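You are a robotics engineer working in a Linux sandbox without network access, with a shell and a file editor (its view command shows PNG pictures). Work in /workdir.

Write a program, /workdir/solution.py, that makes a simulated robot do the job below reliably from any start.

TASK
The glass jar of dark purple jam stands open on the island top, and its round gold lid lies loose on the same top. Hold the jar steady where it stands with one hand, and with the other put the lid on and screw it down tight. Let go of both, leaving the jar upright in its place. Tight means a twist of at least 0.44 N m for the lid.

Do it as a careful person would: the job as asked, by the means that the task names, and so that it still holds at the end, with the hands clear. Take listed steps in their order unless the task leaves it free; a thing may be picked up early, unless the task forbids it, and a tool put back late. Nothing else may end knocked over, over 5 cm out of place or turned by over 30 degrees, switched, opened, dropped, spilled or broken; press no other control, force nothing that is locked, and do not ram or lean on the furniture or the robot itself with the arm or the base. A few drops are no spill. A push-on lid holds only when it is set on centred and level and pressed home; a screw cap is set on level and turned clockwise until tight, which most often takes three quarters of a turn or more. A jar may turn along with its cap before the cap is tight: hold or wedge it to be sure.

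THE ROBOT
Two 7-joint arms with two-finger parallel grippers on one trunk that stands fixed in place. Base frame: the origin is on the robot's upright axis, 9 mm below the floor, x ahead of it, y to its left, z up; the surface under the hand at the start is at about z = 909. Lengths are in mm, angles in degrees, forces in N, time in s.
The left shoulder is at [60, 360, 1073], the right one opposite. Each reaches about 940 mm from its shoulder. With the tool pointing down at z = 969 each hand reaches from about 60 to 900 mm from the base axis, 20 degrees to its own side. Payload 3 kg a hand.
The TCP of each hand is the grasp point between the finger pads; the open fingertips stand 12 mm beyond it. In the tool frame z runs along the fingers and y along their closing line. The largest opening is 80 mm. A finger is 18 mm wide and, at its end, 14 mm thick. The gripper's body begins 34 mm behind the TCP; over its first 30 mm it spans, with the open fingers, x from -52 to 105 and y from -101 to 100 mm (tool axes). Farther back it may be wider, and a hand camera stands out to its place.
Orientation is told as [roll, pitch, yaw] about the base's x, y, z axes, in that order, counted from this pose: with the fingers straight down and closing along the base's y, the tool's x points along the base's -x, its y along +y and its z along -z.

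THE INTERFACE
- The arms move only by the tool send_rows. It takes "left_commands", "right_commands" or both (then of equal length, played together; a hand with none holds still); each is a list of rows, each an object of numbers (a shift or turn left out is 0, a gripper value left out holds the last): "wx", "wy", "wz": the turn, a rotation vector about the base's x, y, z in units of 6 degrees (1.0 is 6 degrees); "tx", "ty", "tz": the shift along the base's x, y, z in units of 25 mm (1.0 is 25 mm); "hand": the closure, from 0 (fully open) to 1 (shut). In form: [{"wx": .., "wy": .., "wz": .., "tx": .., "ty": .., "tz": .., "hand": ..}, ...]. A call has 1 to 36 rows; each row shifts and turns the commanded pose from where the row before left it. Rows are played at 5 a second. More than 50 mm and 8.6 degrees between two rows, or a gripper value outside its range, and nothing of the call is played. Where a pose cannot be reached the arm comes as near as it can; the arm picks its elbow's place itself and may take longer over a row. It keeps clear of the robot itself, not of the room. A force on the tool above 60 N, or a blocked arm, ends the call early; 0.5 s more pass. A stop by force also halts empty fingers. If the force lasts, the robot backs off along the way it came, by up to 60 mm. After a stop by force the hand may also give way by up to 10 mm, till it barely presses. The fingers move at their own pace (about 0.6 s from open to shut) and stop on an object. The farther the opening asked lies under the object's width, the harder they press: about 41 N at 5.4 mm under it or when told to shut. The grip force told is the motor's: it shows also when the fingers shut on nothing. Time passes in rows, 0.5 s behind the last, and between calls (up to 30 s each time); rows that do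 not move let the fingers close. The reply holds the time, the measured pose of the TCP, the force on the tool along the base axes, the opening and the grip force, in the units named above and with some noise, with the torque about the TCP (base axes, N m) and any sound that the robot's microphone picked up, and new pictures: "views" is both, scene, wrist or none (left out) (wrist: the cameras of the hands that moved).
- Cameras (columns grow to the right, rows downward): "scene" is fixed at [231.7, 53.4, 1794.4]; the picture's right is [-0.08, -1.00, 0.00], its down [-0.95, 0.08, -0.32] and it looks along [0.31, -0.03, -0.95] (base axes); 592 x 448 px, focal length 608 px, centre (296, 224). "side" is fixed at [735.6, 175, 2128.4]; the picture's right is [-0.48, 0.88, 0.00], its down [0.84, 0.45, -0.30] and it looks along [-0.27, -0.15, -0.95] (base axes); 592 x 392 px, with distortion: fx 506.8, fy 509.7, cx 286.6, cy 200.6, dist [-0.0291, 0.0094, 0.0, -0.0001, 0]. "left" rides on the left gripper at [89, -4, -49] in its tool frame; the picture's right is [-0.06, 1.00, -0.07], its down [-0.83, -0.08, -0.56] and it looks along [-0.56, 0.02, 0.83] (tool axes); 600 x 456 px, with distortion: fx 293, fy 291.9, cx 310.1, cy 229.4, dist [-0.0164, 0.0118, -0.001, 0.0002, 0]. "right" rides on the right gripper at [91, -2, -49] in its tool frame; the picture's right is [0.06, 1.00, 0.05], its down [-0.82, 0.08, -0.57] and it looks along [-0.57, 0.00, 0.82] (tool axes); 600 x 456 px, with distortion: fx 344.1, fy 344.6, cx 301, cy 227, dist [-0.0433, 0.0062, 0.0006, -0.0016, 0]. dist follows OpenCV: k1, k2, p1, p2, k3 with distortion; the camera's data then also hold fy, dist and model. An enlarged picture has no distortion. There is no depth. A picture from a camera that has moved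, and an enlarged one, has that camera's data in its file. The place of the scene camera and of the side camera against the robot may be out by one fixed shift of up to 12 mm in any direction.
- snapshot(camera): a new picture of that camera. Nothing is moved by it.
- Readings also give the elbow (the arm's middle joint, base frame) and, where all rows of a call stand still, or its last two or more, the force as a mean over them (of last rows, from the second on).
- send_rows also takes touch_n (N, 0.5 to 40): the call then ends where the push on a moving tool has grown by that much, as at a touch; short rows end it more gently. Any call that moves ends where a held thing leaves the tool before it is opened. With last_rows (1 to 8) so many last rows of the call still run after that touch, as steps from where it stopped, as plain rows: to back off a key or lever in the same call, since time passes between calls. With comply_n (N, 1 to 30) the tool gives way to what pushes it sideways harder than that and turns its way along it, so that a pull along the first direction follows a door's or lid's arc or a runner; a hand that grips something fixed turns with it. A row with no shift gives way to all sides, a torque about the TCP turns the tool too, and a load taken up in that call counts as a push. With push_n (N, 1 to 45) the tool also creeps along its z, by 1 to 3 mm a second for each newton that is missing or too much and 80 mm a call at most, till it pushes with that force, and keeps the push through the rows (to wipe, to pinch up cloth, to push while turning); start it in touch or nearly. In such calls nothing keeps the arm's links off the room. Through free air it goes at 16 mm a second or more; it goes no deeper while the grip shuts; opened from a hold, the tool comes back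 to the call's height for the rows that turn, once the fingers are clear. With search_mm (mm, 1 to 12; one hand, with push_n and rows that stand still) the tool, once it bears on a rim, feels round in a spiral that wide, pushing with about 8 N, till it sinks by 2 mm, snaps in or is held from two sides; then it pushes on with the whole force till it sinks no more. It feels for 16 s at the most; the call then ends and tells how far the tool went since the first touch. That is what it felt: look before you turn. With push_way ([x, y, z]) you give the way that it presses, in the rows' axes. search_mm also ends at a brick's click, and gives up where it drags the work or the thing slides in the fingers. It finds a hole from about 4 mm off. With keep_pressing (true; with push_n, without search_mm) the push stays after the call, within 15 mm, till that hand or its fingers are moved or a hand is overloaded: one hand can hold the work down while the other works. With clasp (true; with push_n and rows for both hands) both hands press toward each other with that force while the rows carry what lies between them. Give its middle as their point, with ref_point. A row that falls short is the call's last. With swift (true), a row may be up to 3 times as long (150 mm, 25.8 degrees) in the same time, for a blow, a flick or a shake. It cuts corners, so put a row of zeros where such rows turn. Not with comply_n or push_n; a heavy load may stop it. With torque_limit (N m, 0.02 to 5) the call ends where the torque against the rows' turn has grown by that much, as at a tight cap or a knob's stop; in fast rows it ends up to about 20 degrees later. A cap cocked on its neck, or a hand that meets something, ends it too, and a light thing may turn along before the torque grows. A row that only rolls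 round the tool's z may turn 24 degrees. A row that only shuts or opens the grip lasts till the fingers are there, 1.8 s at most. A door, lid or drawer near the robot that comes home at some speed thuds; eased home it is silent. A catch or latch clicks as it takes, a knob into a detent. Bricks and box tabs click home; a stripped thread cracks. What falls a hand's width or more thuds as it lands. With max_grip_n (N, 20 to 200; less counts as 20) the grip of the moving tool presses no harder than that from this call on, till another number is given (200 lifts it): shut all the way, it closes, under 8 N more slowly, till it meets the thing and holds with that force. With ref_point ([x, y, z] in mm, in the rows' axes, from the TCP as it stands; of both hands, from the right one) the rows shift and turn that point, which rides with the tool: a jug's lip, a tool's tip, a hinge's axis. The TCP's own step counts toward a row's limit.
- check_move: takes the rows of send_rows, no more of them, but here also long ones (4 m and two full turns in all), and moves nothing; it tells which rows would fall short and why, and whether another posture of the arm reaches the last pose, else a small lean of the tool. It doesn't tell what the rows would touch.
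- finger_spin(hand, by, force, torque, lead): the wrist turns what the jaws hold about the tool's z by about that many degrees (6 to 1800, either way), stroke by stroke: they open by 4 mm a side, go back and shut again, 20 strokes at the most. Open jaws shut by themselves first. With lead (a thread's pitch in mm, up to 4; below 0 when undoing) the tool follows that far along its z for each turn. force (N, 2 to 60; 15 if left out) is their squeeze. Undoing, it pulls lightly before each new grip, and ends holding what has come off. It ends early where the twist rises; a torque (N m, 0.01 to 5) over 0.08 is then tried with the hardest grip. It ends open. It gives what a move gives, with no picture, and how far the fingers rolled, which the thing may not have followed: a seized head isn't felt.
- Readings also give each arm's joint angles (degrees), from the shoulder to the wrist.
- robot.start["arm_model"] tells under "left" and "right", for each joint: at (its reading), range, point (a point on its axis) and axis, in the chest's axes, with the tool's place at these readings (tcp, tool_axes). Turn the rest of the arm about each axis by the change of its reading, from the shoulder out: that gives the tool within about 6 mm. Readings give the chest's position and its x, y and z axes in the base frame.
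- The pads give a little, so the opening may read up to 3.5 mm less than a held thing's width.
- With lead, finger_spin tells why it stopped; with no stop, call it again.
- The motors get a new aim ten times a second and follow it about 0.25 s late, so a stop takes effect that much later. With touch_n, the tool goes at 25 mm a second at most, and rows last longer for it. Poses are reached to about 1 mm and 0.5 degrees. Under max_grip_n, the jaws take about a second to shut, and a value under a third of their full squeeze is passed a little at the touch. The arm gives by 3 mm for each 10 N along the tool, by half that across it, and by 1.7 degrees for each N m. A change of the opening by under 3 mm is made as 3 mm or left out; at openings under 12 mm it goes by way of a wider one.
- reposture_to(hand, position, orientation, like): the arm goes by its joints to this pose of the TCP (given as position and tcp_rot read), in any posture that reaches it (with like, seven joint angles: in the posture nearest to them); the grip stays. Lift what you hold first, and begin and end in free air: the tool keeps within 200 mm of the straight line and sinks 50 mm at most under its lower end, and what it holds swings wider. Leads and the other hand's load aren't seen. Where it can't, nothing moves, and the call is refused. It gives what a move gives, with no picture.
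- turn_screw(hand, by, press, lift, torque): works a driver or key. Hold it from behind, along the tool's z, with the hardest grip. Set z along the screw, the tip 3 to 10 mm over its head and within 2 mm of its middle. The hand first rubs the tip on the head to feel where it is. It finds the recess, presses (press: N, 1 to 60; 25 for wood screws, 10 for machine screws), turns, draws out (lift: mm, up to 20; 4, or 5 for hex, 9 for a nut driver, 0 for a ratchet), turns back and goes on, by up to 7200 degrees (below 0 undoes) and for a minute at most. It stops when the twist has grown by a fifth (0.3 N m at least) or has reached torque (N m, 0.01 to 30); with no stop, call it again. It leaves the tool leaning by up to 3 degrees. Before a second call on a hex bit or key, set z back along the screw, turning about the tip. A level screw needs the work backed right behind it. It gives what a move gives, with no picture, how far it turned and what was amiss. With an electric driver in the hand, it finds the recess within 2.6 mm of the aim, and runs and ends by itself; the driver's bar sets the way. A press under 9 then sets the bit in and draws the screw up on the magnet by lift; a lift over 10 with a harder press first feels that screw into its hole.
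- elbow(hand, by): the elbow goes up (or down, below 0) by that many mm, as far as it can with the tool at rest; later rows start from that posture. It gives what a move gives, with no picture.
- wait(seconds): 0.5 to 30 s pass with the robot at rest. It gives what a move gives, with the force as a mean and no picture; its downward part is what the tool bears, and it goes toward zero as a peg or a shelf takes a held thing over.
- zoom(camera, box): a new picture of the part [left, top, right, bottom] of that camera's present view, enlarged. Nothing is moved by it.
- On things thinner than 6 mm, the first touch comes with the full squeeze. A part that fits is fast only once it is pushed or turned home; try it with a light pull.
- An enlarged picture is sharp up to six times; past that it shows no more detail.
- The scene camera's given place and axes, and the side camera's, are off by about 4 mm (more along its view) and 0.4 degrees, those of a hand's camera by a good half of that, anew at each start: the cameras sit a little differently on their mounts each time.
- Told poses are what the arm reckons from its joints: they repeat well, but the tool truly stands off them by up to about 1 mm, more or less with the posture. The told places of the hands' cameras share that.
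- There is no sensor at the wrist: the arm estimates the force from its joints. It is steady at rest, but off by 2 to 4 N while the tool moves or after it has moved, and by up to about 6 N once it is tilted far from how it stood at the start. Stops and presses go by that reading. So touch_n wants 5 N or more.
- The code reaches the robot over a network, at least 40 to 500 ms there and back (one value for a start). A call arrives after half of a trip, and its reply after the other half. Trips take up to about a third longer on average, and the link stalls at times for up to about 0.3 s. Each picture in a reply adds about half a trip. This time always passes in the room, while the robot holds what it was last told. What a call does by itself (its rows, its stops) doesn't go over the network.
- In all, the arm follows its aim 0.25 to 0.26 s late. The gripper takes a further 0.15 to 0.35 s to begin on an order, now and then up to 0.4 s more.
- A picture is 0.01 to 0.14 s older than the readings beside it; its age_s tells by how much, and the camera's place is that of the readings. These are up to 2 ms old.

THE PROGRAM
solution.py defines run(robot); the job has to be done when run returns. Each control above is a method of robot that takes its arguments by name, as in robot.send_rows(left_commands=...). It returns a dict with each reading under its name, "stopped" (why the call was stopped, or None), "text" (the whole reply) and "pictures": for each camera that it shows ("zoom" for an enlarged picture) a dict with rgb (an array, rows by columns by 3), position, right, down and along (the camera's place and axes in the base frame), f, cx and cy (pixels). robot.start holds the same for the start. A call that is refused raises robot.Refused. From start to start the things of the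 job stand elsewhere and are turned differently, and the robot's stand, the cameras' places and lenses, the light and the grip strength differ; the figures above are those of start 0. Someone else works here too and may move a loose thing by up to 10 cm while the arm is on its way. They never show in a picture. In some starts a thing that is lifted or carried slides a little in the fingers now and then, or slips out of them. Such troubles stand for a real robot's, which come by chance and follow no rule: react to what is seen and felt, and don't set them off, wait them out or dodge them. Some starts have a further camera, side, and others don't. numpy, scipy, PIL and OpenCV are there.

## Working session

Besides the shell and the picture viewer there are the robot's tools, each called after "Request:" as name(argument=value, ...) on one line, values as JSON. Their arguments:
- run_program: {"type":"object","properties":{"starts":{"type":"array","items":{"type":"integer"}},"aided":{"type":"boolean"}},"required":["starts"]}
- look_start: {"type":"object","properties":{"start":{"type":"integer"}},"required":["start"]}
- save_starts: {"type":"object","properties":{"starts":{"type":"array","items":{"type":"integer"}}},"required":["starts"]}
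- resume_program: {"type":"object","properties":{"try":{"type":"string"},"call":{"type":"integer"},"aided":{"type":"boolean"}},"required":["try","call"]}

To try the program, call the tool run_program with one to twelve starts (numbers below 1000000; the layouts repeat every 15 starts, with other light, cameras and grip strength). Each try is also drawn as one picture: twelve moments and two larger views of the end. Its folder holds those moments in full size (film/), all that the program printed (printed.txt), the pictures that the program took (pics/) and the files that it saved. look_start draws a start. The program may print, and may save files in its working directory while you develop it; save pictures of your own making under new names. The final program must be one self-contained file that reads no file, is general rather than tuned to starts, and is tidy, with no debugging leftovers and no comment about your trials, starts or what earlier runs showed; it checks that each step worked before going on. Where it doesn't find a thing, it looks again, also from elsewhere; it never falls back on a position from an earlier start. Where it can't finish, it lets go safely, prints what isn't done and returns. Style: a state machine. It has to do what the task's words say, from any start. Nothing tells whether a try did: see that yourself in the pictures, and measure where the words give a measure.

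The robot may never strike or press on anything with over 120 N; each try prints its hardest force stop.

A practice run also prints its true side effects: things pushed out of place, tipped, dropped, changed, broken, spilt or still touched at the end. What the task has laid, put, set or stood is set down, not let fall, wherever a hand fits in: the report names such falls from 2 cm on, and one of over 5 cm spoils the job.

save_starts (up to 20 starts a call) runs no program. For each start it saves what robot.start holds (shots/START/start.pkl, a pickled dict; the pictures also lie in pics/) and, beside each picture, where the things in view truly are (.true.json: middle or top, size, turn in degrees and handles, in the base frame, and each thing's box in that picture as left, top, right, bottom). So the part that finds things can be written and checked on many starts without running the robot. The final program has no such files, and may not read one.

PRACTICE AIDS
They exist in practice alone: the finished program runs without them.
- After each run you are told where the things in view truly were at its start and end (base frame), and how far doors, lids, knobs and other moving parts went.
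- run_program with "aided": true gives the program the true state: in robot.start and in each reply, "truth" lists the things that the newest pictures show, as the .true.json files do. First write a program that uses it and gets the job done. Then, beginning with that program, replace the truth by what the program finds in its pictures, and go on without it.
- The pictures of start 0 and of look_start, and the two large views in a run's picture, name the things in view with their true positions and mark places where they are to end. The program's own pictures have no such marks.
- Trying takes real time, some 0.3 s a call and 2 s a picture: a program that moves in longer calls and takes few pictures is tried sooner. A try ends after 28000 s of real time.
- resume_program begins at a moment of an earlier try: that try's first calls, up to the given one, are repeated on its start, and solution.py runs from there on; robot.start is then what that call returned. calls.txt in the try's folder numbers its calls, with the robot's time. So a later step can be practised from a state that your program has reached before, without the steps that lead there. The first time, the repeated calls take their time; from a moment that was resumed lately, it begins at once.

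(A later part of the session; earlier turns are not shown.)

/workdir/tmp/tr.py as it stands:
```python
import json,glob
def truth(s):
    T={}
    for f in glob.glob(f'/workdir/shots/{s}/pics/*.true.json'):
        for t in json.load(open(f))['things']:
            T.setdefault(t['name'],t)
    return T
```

View /workdir/tmp/a.jpg

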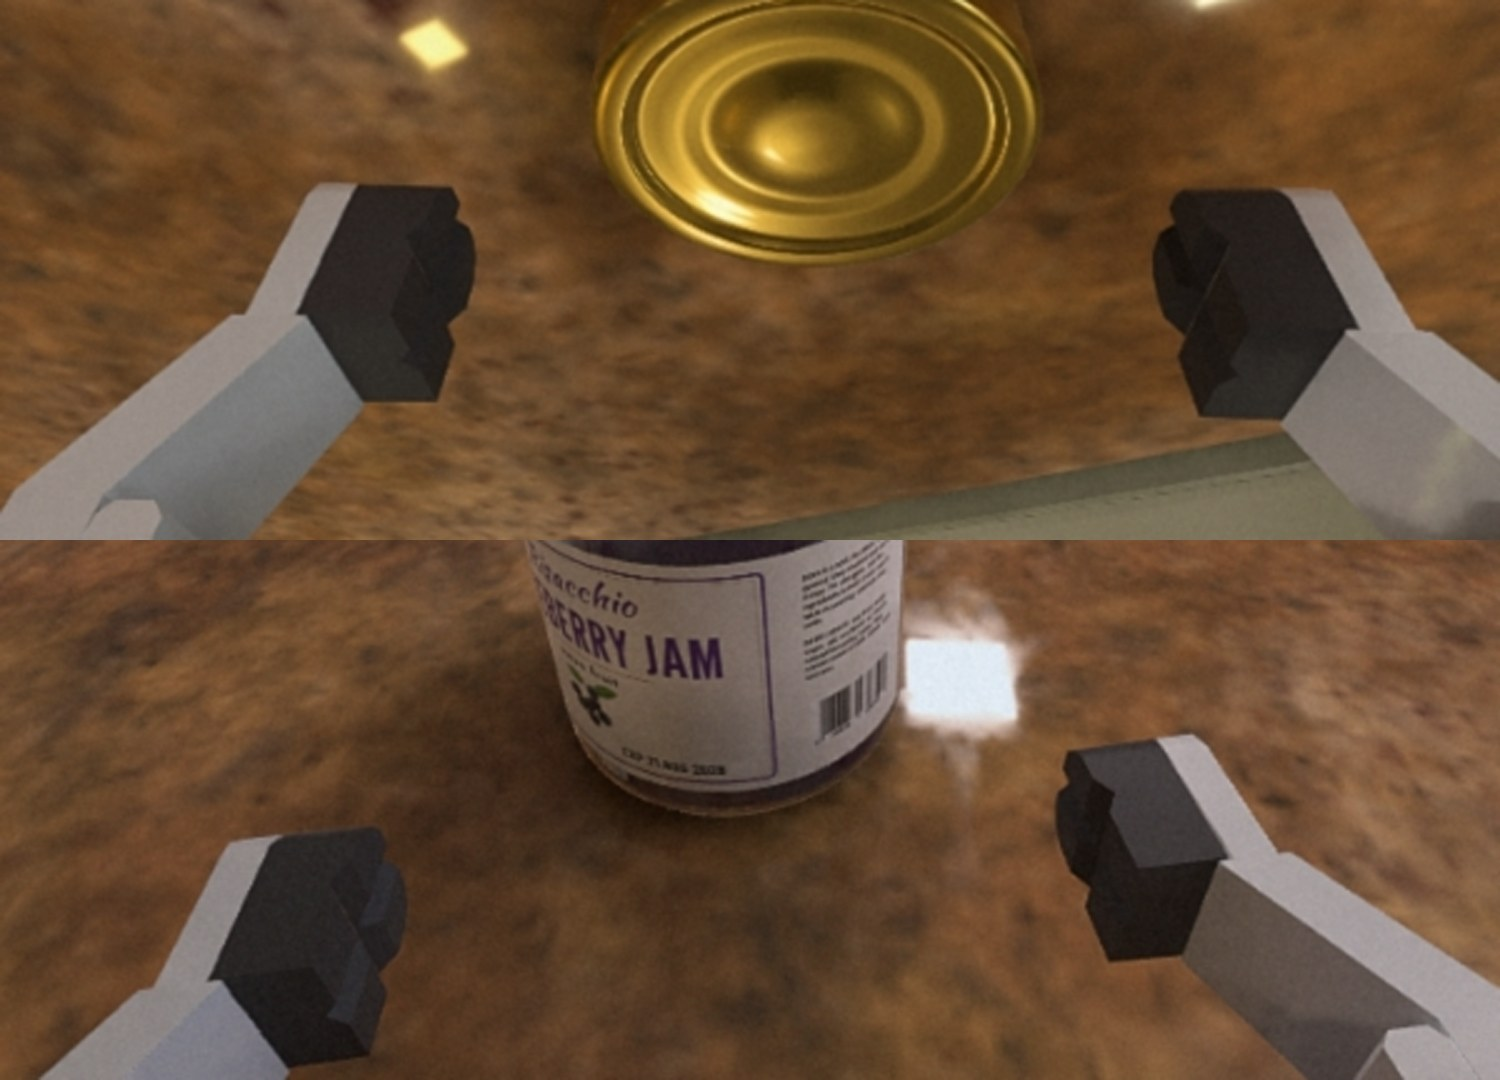

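Request:
save_starts(starts=[20,21,22,23,24,25,26,27,28,29,30,31,32,33,34,35,36,37,38,39])

```text
shots/20: start.pkl, pics/000_scene.true.json, pics/000_right.true.json, pics/000_left.true.json, pics/000_side.true.json
shots/21: start.pkl, pics/000_scene.true.json, pics/000_right.true.json, pics/000_left.true.json, pics/000_side.true.json
shots/22: start.pkl, pics/000_scene.true.json, pics/000_right.true.json, pics/000_left.true.json
shots/23: start.pkl, pics/000_scene.true.json, pics/000_right.true.json, pics/000_left.true.json, pics/000_side.true.json
shots/24: start.pkl, pics/000_scene.true.json, pics/000_right.true.json, pics/000_left.true.json, pics/000_side.true.json
shots/25: start.pkl, pics/000_scene.true.json, pics/000_right.true.json, pics/000_left.true.json, pics/000_side.true.json
shots/26: start.pkl, pics/000_scene.true.json, pics/000_right.true.json, pics/000_left.true.json, pics/000_side.true.json
shots/27: start.pkl, pics/000_scene.true.json, pics/000_right.true.json, pics/000_left.true.json
shots/28: start.pkl, pics/000_scene.true.json, pics/000_right.true.json, pics/000_left.true.json, pics/000_side.true.json
shots/29: start.pkl, pics/000_scene.true.json, pics/000_right.true.json, pics/000_left.true.json, pics/000_side.true.json
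shots/30: start.pkl, pics/000_scene.true.json, pics/000_right.true.json, pics/000_left.true.json, pics/000_side.true.json
shots/31: start.pkl, pics/000_scene.true.json, pics/000_right.true.json, pics/000_left.true.json, pics/000_side.true.json
shots/32: start.pkl, pics/000_scene.true.json, pics/000_right.true.json, pics/000_left.true.json, pics/000_side.true.json
shots/33: start.pkl, pics/000_scene.true.json, pics/000_right.true.json, pics/000_left.true.json, pics/000_side.true.json
shots/34: start.pkl, pics/000_scene.true.json, pics/000_right.true.json, pics/000_left.true.json, pics/000_side.true.json
shots/35: start.pkl, pics/000_scene.true.json, pics/000_right.true.json, pics/000_left.true.json, pics/000_side.true.json
shots/36: start.pkl, pics/000_scene.true.json, pics/000_right.true.json, pics/000_left.true.json, pics/000_side.true.json
shots/37: start.pkl, pics/000_scene.true.json, pics/000_right.true.json, pics/000_left.true.json, pics/000_side.true.json
shots/38: start.pkl, pics/000_scene.true.json, pics/000_right.true.json, pics/000_left.true.json, pics/000_side.true.json
shots/39: start.pkl, pics/000_scene.true.json, pics/000_right.true.json, pics/000_left.true.json
```

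```bash
cd /workdir && cat > tmp/st.py <<'E'
import sys;sys.path.insert(0,'tmp')
from tr import truth
import pickle
for l in range(15):
  for s in range(l,40,15):
    T=truth(s); j=T.get('blueberry jam jar'); d=T.get('lid'); o=pickle.load(open(f'shots/{s}/start.pkl','rb'))
    print(s,j and (j['centre'],j['size'],j['foot_top_z'][0]),d and (d['centre'],d['size'],d['tilt']),j and d and '%.3f %.3f'%(j['size'][2]/j['size'][0],d['size'][0]/j['size'][0]),[int(v) for v in o['left_position']+o['right_position']])
E
python tmp/st.py | sed 's/\.0//g'; cat dev/base.py dev/e6.py > solution.py
```

```text
0 ([493, -34, 963], [75, 75, 107], 909) ([643, 129, 917], [64, 63, 15], 0) 1.427 0.853 [577, 251, 1250, 526, -153, 1155]
15 ([493, -34, 963], [75, 75, 107], 909) ([643, 129, 917], [64, 63, 15], 0) 1.427 0.853 [487, 227, 1211, 583, -263, 1234]
30 ([493, -34, 963], [75, 75, 107], 909) ([643, 129, 917], [64, 63, 15], 0) 1.427 0.853 [493, 277, 1159, 469, -222, 1230]
1 ([588, -295, 934], [68, 68, 98], 885) ([577, 167, 892], [58, 58, 13], 0) 1.441 0.853 [527, 95, 1156, 445, -370, 1213]
16 ([588, -295, 934], [68, 68, 98], 885) ([577, 167, 892], [58, 58, 13], 0) 1.441 0.853 [503, 117, 1177, 531, -344, 1139]
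31 ([588, -295, 934], [68, 68, 98], 885) ([577, 167, 892], [58, 58, 13], 0) 1.441 0.853 [585, 91, 1180, 518, -450, 1158]
2 ([755, -102, 944], [66, 66, 95], 897) ([584, 142, 903], [56, 56, 13], 0) 1.439 0.848 [524, 233, 1224, 616, -230, 1220]
17 ([755, -102, 944], [66, 66, 95], 897) ([584, 142, 903], [56, 56, 13], 0) 1.439 0.848 [574, 184, 1218, 536, -220, 1263]
32 ([755, -102, 944], [66, 66, 95], 897) ([584, 142, 903], [56, 56, 13], 0) 1.439 0.848 [486, 235, 1261, 648, -259, 1209]
3 ([687, 93, 958], [70, 70, 100], 908) ([568, 170, 915], [59, 59, 14], 0) 1.429 0.843 [471, 246, 1222, 593, -174, 1211]
18 ([687, 93, 958], [70, 70, 100], 908) ([568, 171, 915], [59, 59, 14], 0) 1.429 0.843 [553, 311, 1194, 608, -122, 1177]
33 ([687, 93, 958], [70, 70, 100], 908) ([568, 170, 915], [59, 59, 14], 0) 1.429 0.843 [554, 377, 1152, 512, -76, 1225]
4 ([676, -191, 907], [70, 70, 100], 857) ([695, 58, 864], [59, 59, 14], 0) 1.429 0.843 [605, 154, 1192, 488, -317, 1161]
19 ([676, -191, 907], [70, 70, 100], 857) ([695, 58, 864], [59, 59, 14], 0) 1.429 0.843 [523, 101, 1157, 532, -293, 1189]
34 ([676, -191, 907], [70, 70, 100], 857) ([694, 58, 864], [59, 59, 14], 0) 1.429 0.843 [521, 172, 1167, 463, -277, 1152]
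5 ([683, -15, 1014], [77, 77, 110], 958) ([721, 126, 966], [66, 65, 15], 0) 1.429 0.857 [591, 305, 1205, 493, -207, 1234]
20 ([683, -15, 1014], [77, 77, 110], 958) ([721, 126, 966], [66, 65, 15], 0) 1.429 0.857 [452, 175, 1308, 521, -250, 1228]
35 ([683, -15, 1014], [77, 77, 110], 958) ([721, 126, 966], [66, 65, 15], 0) 1.429 0.857 [570, 335, 1214, 535, -203, 1221]
6 ([680, -93, 925], [65, 65, 93], 878) ([660, 132, 885], [55, 55, 13], 0) 1.431 0.846 [470, 231, 1219, 497, -211, 1153]
21 ([680, -93, 925], [65, 65, 93], 878) ([660, 132, 885], [55, 55, 13], 0) 1.431 0.846 [621, 208, 1175, 521, -216, 1166]
36 ([680, -93, 925], [65, 65, 93], 878) ([660, 132, 885], [55, 55, 13], 0) 1.431 0.846 [655, 183, 1152, 486, -229, 1164]
7 ([754, -110, 1011], [78, 78, 112], 955) ([663, 201, 962], [66, 66, 15], 0) 1.436 0.846 [481, 199, 1285, 515, -217, 1258]
22 ([754, -110, 1011], [78, 78, 112], 955) ([663, 201, 962], [66, 66, 15], 0) 1.436 0.846 [575, 185, 1215, 482, -258, 1246]
37 ([754, -110, 1011], [78, 78, 112], 955) ([663, 201, 962], [66, 66, 15], 0) 1.436 0.846 [549, 265, 1231, 560, -200, 1246]
8 ([700, -50, 1011], [81, 81, 115], 953) ([600, 191, 961], [69, 68, 16], 0) 1.420 0.852 [597, 215, 1284, 503, -202, 1216]
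23 ([700, -50, 1011], [81, 81, 115], 953) ([600, 192, 961], [69, 68, 16], 0) 1.420 0.852 [534, 298, 1233, 626, -259, 1239]
38 ([700, -50, 1011], [81, 81, 115], 953) ([600, 191, 961], [69, 68, 16], 0) 1.420 0.852 [545, 315, 1205, 555, -246, 1232]
9 ([542, 160, 906], [71, 71, 102], 855) ([689, 247, 862], [61, 60, 14], 0) 1.437 0.859 [433, 320, 1194, 605, -76, 1138]
24 ([542, 160, 906], [71, 71, 102], 855) ([689, 247, 862], [61, 60, 14], 0) 1.437 0.859 [417, 412, 1114, 588, -2, 1152]
39 ([542, 160, 906], [71, 71, 102], 855) ([689, 247, 862], [61, 60, 14], 0) 1.437 0.859 [442, 450, 1190, 484, 2, 1093]
10 ([586, 1, 1004], [72, 72, 104], 952) ([678, 203, 959], [62, 61, 14], 0) 1.444 0.861 [497, 294, 1293, 491, -156, 1256]
25 ([586, 1, 1004], [72, 72, 104], 952) ([678, 203, 959], [62, 61, 14], 0) 1.444 0.861 [555, 325, 1289, 470, -117, 1272]
11 ([522, -380, 908], [65, 65, 93], 861) ([624, 17, 867], [56, 55, 13], 0) 1.431 0.862 [542, 3, 1131, 361, -383, 1235]
26 ([522, -380, 908], [65, 65, 93], 861) ([624, 17, 867], [56, 55, 13], 0) 1.431 0.862 [484, -15, 1152, 513, -451, 1239]
12 ([718, -61, 1030], [73, 73, 105], 977) ([704, 74, 984], [63, 62, 14], 0) 1.438 0.863 [614, 288, 1248, 586, -296, 1241]
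27 ([718, -61, 1030], [73, 73, 105], 977) ([704, 74, 984], [63, 62, 14], 0) 1.438 0.863 [550, 187, 1244, 606, -335, 1236]
13 ([649, -149, 898], [67, 67, 96], 850) ([614, 98, 857], [57, 56, 13], 0) 1.433 0.851 [551, 229, 1137, 475, -285, 1224]
28 ([649, -149, 898], [67, 67, 96], 850) ([614, 98, 857], [57, 56, 13], 0) 1.433 0.851 [578, 184, 1214, 600, -353, 1206]
14 ([546, -67, 951], [72, 72, 103], 899) ([674, 99, 906], [61, 61, 14], 0) 1.431 0.847 [602, 185, 1220, 621, -273, 1198]
29 ([546, -67, 951], [72, 72, 103], 899) ([674, 99, 906], [61, 61, 14], 0) 1.431 0.847 [498, 249, 1200, 486, -169, 1134]
```

Request:
run_program(starts=[2,3,4,5,6,9,10,13,14,15,16,17], aided=true)

```text
start 2: the program ran to its end; ended at 95 s after 63 calls; force stops 0; side effects: none; picture: runs/013_start2/film.png
truly, at the start (base frame, mm): blueberry jam jar middle [755.0, -102.0, 944.0], turned -129.0 degrees; lid middle [584.0, 142.0, 903.0], turned -82.0 degrees; bare wooden block middle [831.0, -286.0, 915.0], turned -92.0 degrees; felt pad middle [820.0, -174.0, 898.0], turned -83.0 degrees; felt pad middle [840.0, -201.0, 898.0], turned -46.0 degrees; bare wooden block middle [809.0, -391.0, 915.0], turned -148.0 degrees; felt pad middle [847.0, -155.0, 898.0], turned -9.0 degrees; felt pad backing card middle [852.0, -172.0, 897.0], turned -55.0 degrees; felt pad middle [866.0, -183.0, 898.0], turned 28.0 degrees
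truly, at the end (base frame, mm): blueberry jam jar middle [754.0, -102.0, 944.0], turned -130.0 degrees; lid middle [754.0, -102.0, 988.0], turned 88.0 degrees; felt pad middle [820.0, -174.0, 898.0], turned -83.0 degrees; felt pad middle [847.0, -155.0, 898.0], turned -9.0 degrees; felt pad backing card middle [852.0, -172.0, 897.0], turned -55.0 degrees; felt pad middle [840.0, -201.0, 898.0], turned -46.0 degrees; felt pad middle [866.0, -183.0, 898.0], turned 28.0 degrees; bare wooden block middle [831.0, -286.0, 915.0], turned -92.0 degrees; jewelled tray foot middle [906.0, 175.0, 931.0], turned -72.0 degrees; felt pad middle [976.0, 103.0, 913.0], turned 154.0 degrees; felt pad middle [946.0, 186.0, 913.0], turned 117.0 degrees; jewelled tray foot middle [1033.0, -144.0, 931.0], turned -70.0 degrees; small mirror tile middle [920.0, -321.0, 900.0], turned -98.0 degrees; small mirror tile middle [920.0, -321.0, 897.0], turned -95.0 degrees; felt pad middle [1042.0, -44.0, 913.0], turned -169.0 degrees; gold wooden block middle [999.0, -252.0, 915.0], turned -8.0 degrees
truly, parts that move: left island drawer slides from 0 (shut) to 324 (open) mm: 0 at the start, 0 to 0 on the way, 0 at the end
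0 -1.0 | jar [754.0, -102.0, 944.0] -129.0 0
  41.9   above right [753.9, -102.5, 1025.6] [-0.1, 0.2, 146.5] [0.9, -0.3, 0.1] [0.04, -0.14, -0.12] 55.0 44.6 []
  41.9 lid_above right lid [753.0, -102.0, 1018.0] 0 -1.0 | jar [754.0, -102.0, 944.0] -129.0 0
  41.9 lid_above left lid [753.0, -102.0, 1018.0] 0 -1.0 | jar [754.0, -102.0, 944.0] -129.0 0
  47.8   on 7.3 right [754.4, -102.3, 998.3] [-0.1, 0.1, 146.5] [1.0, -1.5, 0.7] [0.16, -0.14, 0.14] 55.0 44.5 ['stopped in row 17 (right hand): the force on the tool changed by as much as was asked; the commanded pose now ']
  47.8 seated right lid [754.0, -102.0, 991.0] 0 -1.0 | jar [754.0, -102.0, 944.0] -129.0 0
  47.8 seated left lid [754.0, -102.0, 991.0] 0 -1.0 | jar [754.0, -102.0, 944.0] -129.0 0
  52.0   turn right [754.3, -102.3, 997.4] [-0.2, 0.0, 56.5] [-0.7, -0.7, 6.1] [0.27, -0.27, 0.11] 55.0 45.1 []
  62.3   turn right [754.6, -101.5, 992.9] [0.0, -0.2, 56.3] [-4.0, -1.9, 5.2] [0.42, -0.29, -0.03] 55.0 44.7 []
  72.5   turn right [754.6, -101.3, 991.6] [-0.3, -0.1, 57.0] [-4.3, -2.6, 9.2] [0.14, -0.34, 0.35] 55.0 44.6 []
  80.3   turn right [754.3, -102.0, 990.8] [0.5, 0.2, 141.9] [0.4, -1.5, 0.1] [0.26, -0.3, -0.04] 54.6 43.6 ['stopped in row 3 (right hand): the torque grew by the amount asked; the commanded pose is now the measured one']
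  82.2   tight right [754.1, -102.0, 990.8] [0.4, 0.1, 140.8] [-2.5, -0.5, -0.5] [0.16, -0.5, 0.28] 54.6 43.8 []
  82.2         left [752.0, -90.4, 955.0] [-1.1, 90.0, 98.6] [-1.3, -1.3, -1.0] [0.01, -0.13, -0.11] 64.3 44.4 []
  84.0   tight right [754.1, -102.1, 990.7] [0.4, 0.1, 139.2] [-1.7, -1.1, -1.8] [0.2, -0.37, 0.49] 54.6 43.5 []
  84.0         left [752.1, -90.5, 955.0] [3.9, 90.0, 103.5] [-0.7, -1.2, -1.4] [0.06, -0.09, -0.19] 64.3 44.4 []
  85.9   tight right [753.9, -101.7, 990.8] [0.3, 0.1, 137.9] [-1.1, -1.4, -1.2] [0.24, -0.34, 0.94] 54.6 43.5 []
  85.9         left [752.0, -90.2, 955.1] [98.3, 90.0, -163.1] [1.5, -1.3, -0.7] [0.07, -0.06, -0.66] 64.3 44.6 []
  87.8   tight right [753.6, -101.6, 990.8] [0.3, 0.1, 136.8] [-3.1, -2.9, -1.5] [0.52, -0.21, 1.34] 54.6 43.8 []
  87.8         left [751.7, -90.2, 955.1] [85.7, 89.9, -176.4] [3.0, -0.8, -0.3] [0.04, -0.07, -1.15] 64.3 44.3 []
  87.8 tight left lid [753.0, -101.0, 988.0] 0 85.0 | jar [753.0, -101.0, 944.0] -132.0 0
  90.6 end right lid [754.0, -102.0, 988.0] 0 88.0 | jar [754.0, -102.0, 944.0] -130.0 0
  94.4 end left lid [754.0, -102.0, 988.0] 0 88.0 | jar [754.0, -102.0, 944.0] -130.0 0

start 3: the program ran to its end; ended at 79 s after 61 calls; force stops 0; side effects: none; picture: runs/013_start3/film.png
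truly, at the start (base frame, mm): blueberry jam jar middle [687.0, 93.0, 958.0], turned -95.0 degrees; lid middle [568.0, 170.0, 915.0], turned -126.0 degrees; felt pad middle [842.0, -171.0, 910.0], turned -78.0 degrees; felt pad middle [864.0, -197.0, 910.0], turned -41.0 degrees; bare wooden block middle [833.0, -343.0, 927.0], turned -73.0 degrees; felt pad middle [868.0, -150.0, 910.0], turned -4.0 degrees; felt pad backing card middle [874.0, -166.0, 909.0], turned -50.0 degrees; felt pad middle [890.0, -176.0, 910.0], turned 33.0 degrees
truly, at the end (base frame, mm): blueberry jam jar middle [689.0, 92.0, 958.0], turned -96.0 degrees; lid middle [689.0, 92.0, 1005.0], turned -51.0 degrees; left island drawer middle [678.0, 3.0, 753.0], slid to 0.0 (shut 0.0, open 331.0); felt pad middle [842.0, -171.0, 910.0], turned -78.0 degrees; felt pad middle [868.0, -150.0, 910.0], turned -4.0 degrees; jewelled tray foot middle [907.0, 175.0, 943.0], turned -71.0 degrees; felt pad backing card middle [874.0, -166.0, 909.0], turned -50.0 degrees; felt pad middle [864.0, -197.0, 910.0], turned -41.0 degrees; felt pad middle [890.0, -176.0, 910.0], turned 33.0 degrees; felt pad middle [947.0, 187.0, 925.0], turned 117.0 degrees; felt pad middle [978.0, 103.0, 925.0], turned 154.0 degrees; gold wooden block middle [952.0, -232.0, 927.0], turned -64.0 degrees; bare wooden block middle [833.0, -343.0, 927.0], turned -73.0 degrees; marble tray middle [1051.0, 45.0, 916.0], turned -68.0 degrees; marble care sticker middle [1063.0, 20.0, 924.0], turned 113.0 degrees; jewelled tray foot middle [1037.0, -149.0, 943.0], turned -69.0 degrees
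truly, parts that move: left island drawer slides from 0 (shut) to 331 (open) mm: 0 at the start, 0 to 0 on the way, 0 at the end
140.0 | jar [687.0, 93.0, 958.0] -95.0 0
  26.4 jar_pre right lid [708.0, 222.0, 1041.0] 0 -140.0 | jar [687.0, 93.0, 958.0] -95.0 0
  27.9 jar_near right lid [708.0, 222.0, 1041.0] 0 -140.0 | jar [687.0, 93.0, 958.0] -95.0 0
  29.8   at right [685.4, 83.1, 968.9] [-67.2, 89.8, -166.3] [-2.1, -1.4, 0.4] [0.02, -0.1, -0.18] 79.9 0.1 []
  31.4   hold right [685.0, 82.8, 968.6] [-72.6, 89.8, -171.7] [-2.6, -1.0, 1.1] [-0.1, -0.09, -0.19] 68.8 49.1 []
  31.4 jar_held right lid [708.0, 222.0, 1041.0] 0 -140.0 | jar [688.0, 92.0, 958.0] -95.0 0
  33.5   above left [688.4, 92.0, 1043.0] [0.0, 0.0, -54.4] [0.0, -0.2, 1.0] [0.07, 0.02, 0.03] 58.1 48.8 []
  33.5 lid_above left lid [689.0, 92.0, 1037.0] 0 -141.0 | jar [688.0, 92.0, 958.0] -95.0 0
  33.5 lid_above right lid [689.0, 92.0, 1037.0] 0 -141.0 | jar [688.0, 92.0, 958.0] -95.0 0
  39.0   on 6.7 left [687.6, 91.6, 1014.7] [-0.1, -0.1, -53.9] [-1.0, 1.3, 1.0] [-0.13, -0.04, 0.14] 58.1 48.8 ['stopped in row 18 (left hand): the force on the tool changed by as much as was asked; the commanded pose now l']
  39.0 seated left lid [688.0, 92.0, 1008.0] 0 -140.0 | jar [688.0, 92.0, 958.0] -95.0 0
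  39.0 seated right lid [688.0, 92.0, 1008.0] 0 -140.0 | jar [688.0, 92.0, 958.0] -95.0 0
  42.8   turn left [687.4, 91.7, 1013.5] [-0.7, 0.0, -144.4] [-1.3, -1.3, 3.2] [0.31, 0.34, -0.04] 58.5 49.0 []
  52.2   turn left [687.5, 91.5, 1012.5] [0.1, -0.3, -143.9] [-0.1, -0.5, 4.6] [0.19, 0.07, -0.18] 57.7 48.2 []
  61.6   turn left [688.2, 91.7, 1011.2] [-0.3, 0.2, -143.7] [-1.2, 0.8, 7.8] [0.03, 0.27, 0.17] 58.5 48.6 []
  68.8   turn left [688.3, 91.1, 1009.6] [0.1, 0.2, -55.9] [1.4, -0.3, 2.1] [0.15, 0.22, 0.06] 57.7 49.0 ['stopped in row 2 (left hand): the torque grew by the amount asked; the commanded pose is now the measured one']
  70.6   tight left [688.5, 91.2, 1009.6] [0.1, 0.2, -56.9] [0.7, 0.6, 1.1] [-0.1, 0.13, 0.52] 57.7 48.3 []
  70.6         right [685.5, 82.7, 968.6] [-86.9, 89.9, 171.8] [-1.8, 0.2, 2.7] [0.03, 0.13, -0.59] 68.8 49.1 []
  72.3   tight left [688.8, 91.2, 1009.5] [0.1, 0.2, -57.9] [0.7, -2.1, 1.2] [0.4, 0.12, 1.08] 57.7 48.9 []
  72.3         right [685.5, 82.7, 968.5] [-98.4, 89.8, 159.4] [-3.2, 0.5, 4.3] [-0.55, -0.01, -1.24] 68.8 48.9 []
  72.3 tight right lid [689.0, 92.0, 1005.0] 0 -54.0 | jar [689.0, 92.0, 958.0] -98.0 0
  75.0 end left lid [689.0, 92.0, 1005.0] 0 -51.0 | jar [689.0, 92.0, 958.0] -96.0 0
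  78.6 end right lid [689.0, 92.0, 1005.0] 0 -51.0 | jar [689.0, 92.0, 958.0] -96.0 0

start 4: the program ran to its end; ended at 108 s after 63 calls; force stops 0; side effects: none; picture: runs/013_start4/film.png
truly, at the start (base frame, mm): blueberry jam jar middle [676.0, -191.0, 907.0], turned -158.0 degrees; lid middle [695.0, 58.0, 864.0], turned -49.0 degrees; felt pad middle [669.0, -314.0, 859.0], turned -73.0 degrees; felt pad middle [691.0, -292.0, 859.0], turned 1.0 degrees; felt pad middle [692.0, -337.0, 859.0], turned -36.0 degrees; felt pad backing card middle [699.0, -307.0, 857.0], turned -45.0 degrees; felt pad middle [714.0, -315.0, 859.0], turned 38.0 degrees; bare wooden block middle [712.0, -495.0, 875.0], turned -96.0 degrees; bare wooden block middle [794.0, -358.0, 875.0], turned -74.0 degrees; small mirror tile middle [758.0, -433.0, 860.0], turned -75.0 degrees; jewelled tray foot middle [895.0, 33.0, 890.0], turned -84.0 degrees
truly, at the end (base frame, mm): blueberry jam jar middle [675.0, -192.0, 907.0], turned -160.0 degrees; lid middle [675.0, -192.0, 953.0], turned 125.0 degrees; felt pad middle [691.0, -292.0, 859.0], turned 1.0 degrees; felt pad backing card middle [699.0, -307.0, 857.0], turned -45.0 degrees; felt pad middle [669.0, -314.0, 859.0], turned -73.0 degrees; felt pad middle [714.0, -315.0, 859.0], turned 38.0 degrees; felt pad middle [692.0, -337.0, 859.0], turned -36.0 degrees; left island drawer middle [647.0, -82.0, 709.0], slid to 0.0 (shut 0.0, open 316.0); bare wooden block middle [794.0, -358.0, 875.0], turned -74.0 degrees; jewelled tray foot middle [895.0, 33.0, 890.0], turned -84.0 degrees; felt pad middle [948.0, -49.0, 873.0], turned 142.0 degrees; small mirror tile middle [758.0, -433.0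, 860.0], turned -75.0 degrees; felt pad middle [936.0, 36.0, 873.0], turned 105.0 degrees; jewelled tray foot middle [953.0, -296.0, 890.0], turned -82.0 degrees; gold wooden block middle [857.0, -428.0, 875.0], turned -53.0 degrees; felt pad middle [981.0, -203.0, 873.0], turned 179.0 degrees
truly, parts that move: left island drawer slides from 0 (shut) to 316 (open) mm: 0 at the start, 0 to 0 on the way, 0 at the end
0.3, 0.75] 67.4 56.0 []
  37.1 jar_held left lid [683.0, -321.0, 987.0] 1 36.0 | jar [677.0, -191.0, 907.0] -158.0 0
  39.3   above right [677.5, -190.8, 991.6] [-0.1, 0.0, 138.2] [1.2, 0.8, -0.3] [0.12, 0.06, 0.03] 57.3 53.9 []
  39.3 lid_above right lid [677.0, -191.0, 981.0] 1 36.0 | jar [677.0, -191.0, 907.0] -158.0 0
  39.3 lid_above left lid [677.0, -191.0, 982.0] 1 36.0 | jar [677.0, -191.0, 907.0] -158.0 0
  44.5   on 9.4 right [676.3, -190.7, 966.4] [0.0, 0.0, 138.2] [0.2, 0.7, 2.0] [0.1, 0.01, 0.03] 57.3 53.9 ['stopped in row 15 (right hand): the force on the tool changed by as much as was asked; the commanded pose now ']
  61.8   search right [675.1, -192.3, 966.3] [0.1, 0.1, 139.4] [-2.7, 0.1, 9.6] [0.4, -0.02, 0.03] 57.3 54.7 ['the right tool went since the first touch: [-1.3, -1.7, 0.0]']
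  61.8 seated right lid [675.0, -193.0, 956.0] 0 38.0 | jar [675.0, -193.0, 907.0] -158.0 0
  61.8 seated left lid [675.0, -193.0, 956.0] 0 38.0 | jar [675.0, -193.0, 907.0] -158.0 0
  65.8   turn right [675.7, -191.9, 965.4] [0.0, -0.1, 49.6] [3.6, 3.0, 5.3] [-0.14, -0.04, 0.0] 57.3 54.0 []
  76.3   turn right [675.3, -192.6, 961.2] [0.7, 0.1, 48.2] [1.4, 2.4, 7.2] [0.19, 0.42, 0.03] 58.2 56.1 []
  86.9   turn right [675.2, -192.2, 958.7] [-0.3, -0.1, 48.5] [3.2, 0.7, 6.9] [0.28, 0.14, 0.3] 57.7 56.0 []
  94.9   turn right [674.6, -192.1, 960.4] [0.0, 0.3, 131.9] [0.6, 0.6, 0.3] [0.12, -0.01, 0.12] 58.0 55.1 ['stopped in row 3 (right hand): the torque grew by the amount asked; the commanded pose is now the measured one']
  96.7   tight right [674.5, -192.0, 960.3] [0.1, 0.4, 130.6] [-0.3, -0.1, 0.7] [0.18, -0.02, 0.23] 57.7 55.8 []
  96.7         left [674.4, -182.2, 916.7] [-174.7, 89.7, -83.2] [-1.5, 2.1, -2.6] [-0.35, 0.49, 0.17] 67.2 55.7 []
  98.6   tight right [674.2, -192.1, 960.4] [0.1, 0.3, 129.6] [-0.9, 0.3, 1.0] [0.12, 0.01, 0.85] 57.7 54.7 []
  98.6         left [674.3, -182.2, 916.8] [-147.7, 89.9, -57.0] [0.8, 1.2, -3.1] [-0.38, 0.36, -0.43] 67.2 55.1 []
 100.4   tight right [674.3, -191.9, 960.4] [-0.1, 0.2, 127.8] [-1.1, 0.3, 1.2] [0.11, 0.07, 1.22] 57.7 55.3 []
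 100.4         left [674.2, -181.6, 916.6] [-177.9, 89.8, -87.7] [0.3, 1.6, -2.6] [-0.36, 0.39, -0.56] 67.2 55.4 []
 100.4 tight left lid [674.0, -192.0, 953.0] 0 123.0 | jar [674.0, -192.0, 907.0] -161.0 0
 103.2 end right lid [675.0, -192.0, 953.0] 0 125.0 | jar [675.0, -192.0, 907.0] -160.0 0
 107.1 end left lid [675.0, -192.0, 953.0] 0 125.0 | jar [675.0, -192.0, 907.0] -160.0 0

start 5: the program ran to its end; ended at 100 s after 61 calls; force stops 0; side effects: none; picture: runs/013_start5/film.png
truly, at the start (base frame, mm): blueberry jam jar middle [683.0, -15.0, 1014.0], turned -107.0 degrees; lid middle [721.0, 126.0, 966.0], turned -98.0 degrees; felt pad middle [806.0, -278.0, 960.0], turned -63.0 degrees; felt pad middle [825.0, -249.0, 960.0], turned 11.0 degrees; felt pad backing card middle [837.0, -264.0, 959.0], turned -35.0 degrees; felt pad middle [835.0, -298.0, 960.0], turned -26.0 degrees
truly, at the end (base frame, mm): blueberry jam jar middle [685.0, -15.0, 1014.0], turned -108.0 degrees; lid middle [685.0, -15.0, 1065.0], turned -10.0 degrees; felt pad middle [825.0, -249.0, 960.0], turned 11.0 degrees; felt pad middle [806.0, -278.0, 960.0], turned -63.0 degrees; felt pad backing card middle [837.0, -264.0, 959.0], turned -35.0 degrees; left island drawer middle [721.0, -22.0, 795.0], slid to 0.0 (shut 0.0, open 349.0); felt pad middle [855.0, -269.0, 960.0], turned 48.0 degrees; felt pad middle [835.0, -298.0, 960.0], turned -26.0 degrees; bare wooden block middle [924.0, -293.0, 979.0], turned -123.0 degrees; jewelled tray foot middle [965.0, 157.0, 995.0], turned -72.0 degrees; bare wooden block middle [841.0, -407.0, 979.0], turned -67.0 degrees; felt pad middle [1039.0, 80.0, 976.0], turned 153.0 degrees; felt pad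 middle [1008.0, 169.0, 976.0], turned 116.0 degrees; gold wooden block middle [969.0, -360.0, 979.0], turned -3.0 degrees; small mirror tile middle [959.0, -418.0, 962.0], turned -78.0 degrees; small mirror tile middle [959.0, -418.0, 959.0], turned -75.0 degrees
truly, parts that move: left island drawer slides from 0 (shut) to 349 (open) mm: 0 at the start, 0 to 0 on the way, 0 at the end
ar_pre right lid [719.0, 110.0, 1103.0] 0 -99.0 | jar [683.0, -15.0, 1014.0] -107.0 0
  37.0 jar_near right lid [719.0, 110.0, 1103.0] 0 -99.0 | jar [683.0, -15.0, 1014.0] -107.0 0
  39.6   at right [680.5, -25.1, 1024.9] [115.1, 90.0, 9.1] [0.1, -3.5, -0.4] [0.24, 0.05, 0.38] 80.1 0.0 []
  41.6   hold right [680.5, -25.2, 1025.0] [120.7, 90.0, 14.6] [0.1, -4.1, 0.3] [0.19, 0.13, 0.34] 76.6 48.2 []
  41.6 jar_held right lid [719.0, 110.0, 1103.0] 0 -99.0 | jar [684.0, -15.0, 1014.0] -107.0 0
  44.4   above left [683.8, -14.9, 1104.6] [0.0, -0.2, -60.9] [0.3, -1.0, -2.5] [0.18, 0.0, -0.11] 64.8 48.1 []
  44.4 lid_above left lid [684.0, -15.0, 1098.0] 1 -99.0 | jar [684.0, -15.0, 1014.0] -107.0 0
  44.4 lid_above right lid [684.0, -15.0, 1098.0] 1 -99.0 | jar [684.0, -15.0, 1014.0] -107.0 0
  51.5   on 5.7 left [684.1, -15.2, 1074.7] [-0.1, 0.4, -61.5] [-0.9, -0.7, -2.0] [0.05, -0.08, -0.05] 64.8 47.7 ['stopped in row 19 (left hand): the force on the tool changed by as much as was asked; the commanded pose now l']
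  51.5 seated left lid [684.0, -15.0, 1068.0] 0 -99.0 | jar [684.0, -15.0, 1014.0] -107.0 0
  51.5 seated right lid [684.0, -15.0, 1068.0] 0 -99.0 | jar [684.0, -15.0, 1014.0] -107.0 0
  56.4   turn left [683.7, -15.0, 1073.8] [-0.1, 0.3, -151.2] [-3.0, -0.7, 7.6] [0.09, -0.01, -0.01] 64.8 47.9 []
  67.4   turn left [684.1, -15.1, 1068.0] [0.1, 0.1, -151.3] [-1.6, 0.2, 5.0] [0.01, -0.05, 0.07] 65.1 48.3 []
  78.4   turn left [684.2, -15.3, 1068.2] [-0.2, -0.1, -150.5] [0.1, -1.6, 3.7] [0.15, 0.09, 0.21] 64.8 47.6 []
  86.7   turn left [684.6, -14.7, 1067.2] [0.2, 0.3, -63.4] [-0.1, -2.4, -1.1] [0.29, 0.01, 0.15] 65.1 48.4 ['stopped in row 2 (left hand): the torque grew by the amount asked; the commanded pose is now the measured one']
  88.7   tight left [684.9, -14.9, 1067.2] [0.2, 0.3, -64.7] [-0.9, -3.2, -0.7] [0.38, -0.11, 0.62] 65.1 48.0 []
  88.7         right [681.2, -25.0, 1024.9] [165.8, 89.7, 57.7] [-0.7, -1.8, -1.0] [0.17, 0.04, -0.26] 76.6 48.1 []
  90.8   tight left [684.9, -14.8, 1067.2] [0.2, 0.3, -65.8] [1.5, -3.2, -0.9] [0.13, -0.03, 1.18] 65.1 48.0 []
  90.8         right [681.0, -24.8, 1024.9] [164.4, 89.7, 55.5] [-0.5, -1.7, -2.3] [0.78, 0.12, -0.63] 76.6 48.5 []
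  90.8 tight right lid [685.0, -15.0, 1065.0] 0 -12.0 | jar [685.0, -15.0, 1014.0] -110.0 0
  94.5 end left lid [685.0, -15.0, 1065.0] 0 -10.0 | jar [685.0, -15.0, 1014.0] -108.0 0
  99.2 end right lid [685.0, -15.0, 1065.0] 0 -10.0 | jar [685.0, -15.0, 1014.0] -108.0 0

start 6: the program ran to its end; ended at 94 s after 65 calls; force stops 0; side effects: none; picture: runs/013_start6/film.png
truly, at the start (base frame, mm): blueberry jam jar middle [680.0, -93.0, 925.0], turned -89.0 degrees; lid middle [660.0, 132.0, 885.0], turned -39.0 degrees; felt pad middle [812.0, -206.0, 880.0], turned -88.0 degrees; felt pad middle [829.0, -235.0, 880.0], turned -51.0 degrees; felt pad middle [840.0, -190.0, 880.0], turned -14.0 degrees; felt pad backing card middle [843.0, -207.0, 879.0], turned -60.0 degrees
truly, at the end (base frame, mm): blueberry jam jar middle [679.0, -94.0, 925.0], turned -92.0 degrees; lid middle [679.0, -94.0, 968.0], turned 131.0 degrees; left island drawer middle [726.0, -17.0, 728.0], slid to 0.0 (shut 0.0, open 321.0); felt pad middle [812.0, -206.0, 880.0], turned -88.0 degrees; felt pad middle [840.0, -190.0, 880.0], turned -14.0 degrees; felt pad backing card middle [843.0, -207.0, 879.0], turned -60.0 degrees; felt pad middle [829.0, -235.0, 880.0], turned -51.0 degrees; felt pad middle [856.0, -219.0, 880.0], turned 23.0 degrees; bare wooden block middle [883.0, -289.0, 897.0], turned -136.0 degrees; jewelled tray foot middle [956.0, 137.0, 912.0], turned -75.0 degrees; felt pad middle [1022.0, 64.0, 895.0], turned 151.0 degrees; gold wooden block middle [1018.0, -276.0, 897.0], turned -51.0 degrees; jewelled tray foot middle [1066.0, -183.0, 912.0], turned -73.0 degrees; bare wooden block middle [887.0, -442.0, 897.0], turned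 -52.0 degrees; marble tray middle [1090.0, 4.0, 886.0], turned -71.0 degrees
truly, parts that move: left island drawer slides from 0 (shut) to 321 (open) mm: 0 at the start, 0 to 0 on the way, 0 at the end
right hand): the force on the tool changed by as much as was asked; the commanded pose now ']
  46.5   search right [680.1, -94.0, 978.4] [0.1, -0.5, 143.5] [2.2, -0.3, 0.1] [0.08, 0.1, 0.03] 53.5 59.4 ['the right tool went since the first touch: [1.7, -1.8, -6.6]', 'stopped in row 3 (right hand): it sank and bears again, or is held from two sides; the commanded pose is now t']
  46.5 seated right lid [679.0, -93.0, 971.0] 0 44.0 | jar [679.0, -93.0, 925.0] -89.0 0
  46.5 seated left lid [679.0, -93.0, 971.0] 0 44.0 | jar [679.0, -93.0, 925.0] -89.0 0
  50.3   turn right [679.8, -93.7, 977.3] [0.1, -0.5, 53.7] [-2.2, -1.1, 5.8] [0.06, 0.23, 0.02] 53.5 60.0 []
  60.9   turn right [679.5, -93.7, 973.3] [0.0, -0.1, 53.9] [-2.8, -1.7, 5.6] [-0.06, 0.24, -0.01] 54.0 59.8 []
  71.5   turn right [679.6, -93.8, 973.4] [0.0, 0.3, 53.6] [-3.3, -1.5, 3.9] [0.0, 0.08, 0.02] 53.7 59.3 []
  78.8   turn right [680.2, -94.6, 972.1] [-0.1, 0.0, 141.6] [1.3, -2.3, 0.4] [0.09, 0.0, -0.09] 53.9 59.1 ['stopped in row 2 (right hand): the torque grew by the amount asked; the commanded pose is now the measured one']
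  80.6   tight right [680.1, -94.9, 972.1] [0.0, 0.0, 139.7] [0.2, -1.5, 0.0] [0.06, 0.06, -0.01] 53.9 59.3 []
  80.6         left [676.8, -80.7, 936.1] [28.8, 89.7, 126.8] [-1.1, 5.9, -1.4] [0.12, -0.68, 0.16] 62.8 57.2 []
  82.4   tight right [680.1, -94.4, 972.1] [0.0, 0.0, 138.4] [-0.6, -3.5, -0.1] [0.08, 0.15, 0.28] 53.9 59.6 []
  82.4         left [676.9, -80.3, 936.2] [42.2, 89.7, 139.7] [-0.2, 6.1, -1.5] [-0.02, -0.52, -0.18] 62.8 57.7 []
  84.2   tight right [679.9, -94.4, 972.1] [0.0, 0.0, 137.3] [-1.0, -3.2, -0.4] [0.03, -0.03, 0.74] 53.9 59.2 []
  84.2         left [676.9, -80.2, 936.2] [35.8, 89.7, 132.4] [-1.7, 6.8, -2.6] [-0.19, -0.6, -0.54] 62.8 56.8 []
  86.0   tight right [679.7, -94.4, 972.1] [0.0, 0.0, 135.7] [0.5, -2.7, 0.5] [0.02, 0.09, 0.99] 53.9 58.1 []
  86.0         left [676.8, -80.1, 936.2] [23.6, 89.7, 119.8] [-0.4, 6.9, -2.9] [-0.2, -0.55, -0.92] 62.8 57.0 []
  87.8   tight right [679.4, -93.6, 972.3] [0.0, 0.1, 133.4] [-0.1, -3.1, 0.5] [-0.04, 0.19, 0.92] 53.7 58.0 []
  87.8         left [676.8, -80.0, 936.1] [21.8, 89.7, 118.2] [-1.5, 7.3, -2.2] [-0.03, -0.43, -0.75] 62.7 56.7 []
  87.8 tight left lid [679.0, -93.0, 968.0] 0 129.0 | jar [679.0, -93.0, 925.0] -94.0 0
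  90.7 end right lid [679.0, -94.0, 968.0] 0 131.0 | jar [679.0, -94.0, 925.0] -92.0 0
  94.2 end left lid [679.0, -94.0, 968.0] 0 131.0 | jar [679.0, -94.0, 925.0] -92.0 0

start 9: the program ran to its end; ended at 35 s after 38 calls; force stops 0; side effects: food is still touched; picture: runs/013_start9/film.png
truly, at the start (base frame, mm): blueberry jam jar middle [542.0, 160.0, 906.0], turned 100.0 degrees; felt pad middle [755.0, -113.0, 857.0], turned -122.0 degrees; felt pad middle [753.0, -145.0, 857.0], turned -85.0 degrees; felt pad backing card middle [780.0, -131.0, 855.0], turned -94.0 degrees; felt pad middle [786.0, -115.0, 857.0], turned -48.0 degrees; felt pad middle [784.0, -148.0, 857.0], turned -11.0 degrees; bare wooden block middle [808.0, -231.0, 873.0], turned -70.0 degrees; bare wooden block middle [807.0, -303.0, 873.0], turned -100.0 degrees; lid middle [689.0, 247.0, 862.0], turned -74.0 degrees; gold wooden block middle [933.0, -200.0, 873.0], turned -22.0 degrees
truly, at the end (base frame, mm): blueberry jam jar middle [542.0, 161.0, 906.0], turned 100.0 degrees; lid middle [690.0, 249.0, 862.0], turned -75.0 degrees; left island drawer middle [686.0, 42.0, 708.0], slid to 0.0 (shut 0.0, open 315.0); felt pad middle [755.0, -113.0, 857.0], turned -122.0 degrees; felt pad middle [786.0, -115.0, 857.0], turned -48.0 degrees; jewelled tray foot middle [906.0, 202.0, 888.0], turned -72.0 degrees; felt pad backing card middle [780.0, -131.0, 855.0], turned -94.0 degrees; felt pad middle [784.0, -148.0, 857.0], turned -11.0 degrees; felt pad middle [945.0, 213.0, 871.0], turned 116.0 degrees; felt pad middle [973.0, 132.0, 871.0], turned 153.0 degrees
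truly, parts that move: left island drawer slides from 0 (shut) to 315 (open) mm: 0 at the start, 0 to 0 on the way, 0 at the end
0 -74.0 | jar [542.0, 160.0, 906.0] 100.0 0
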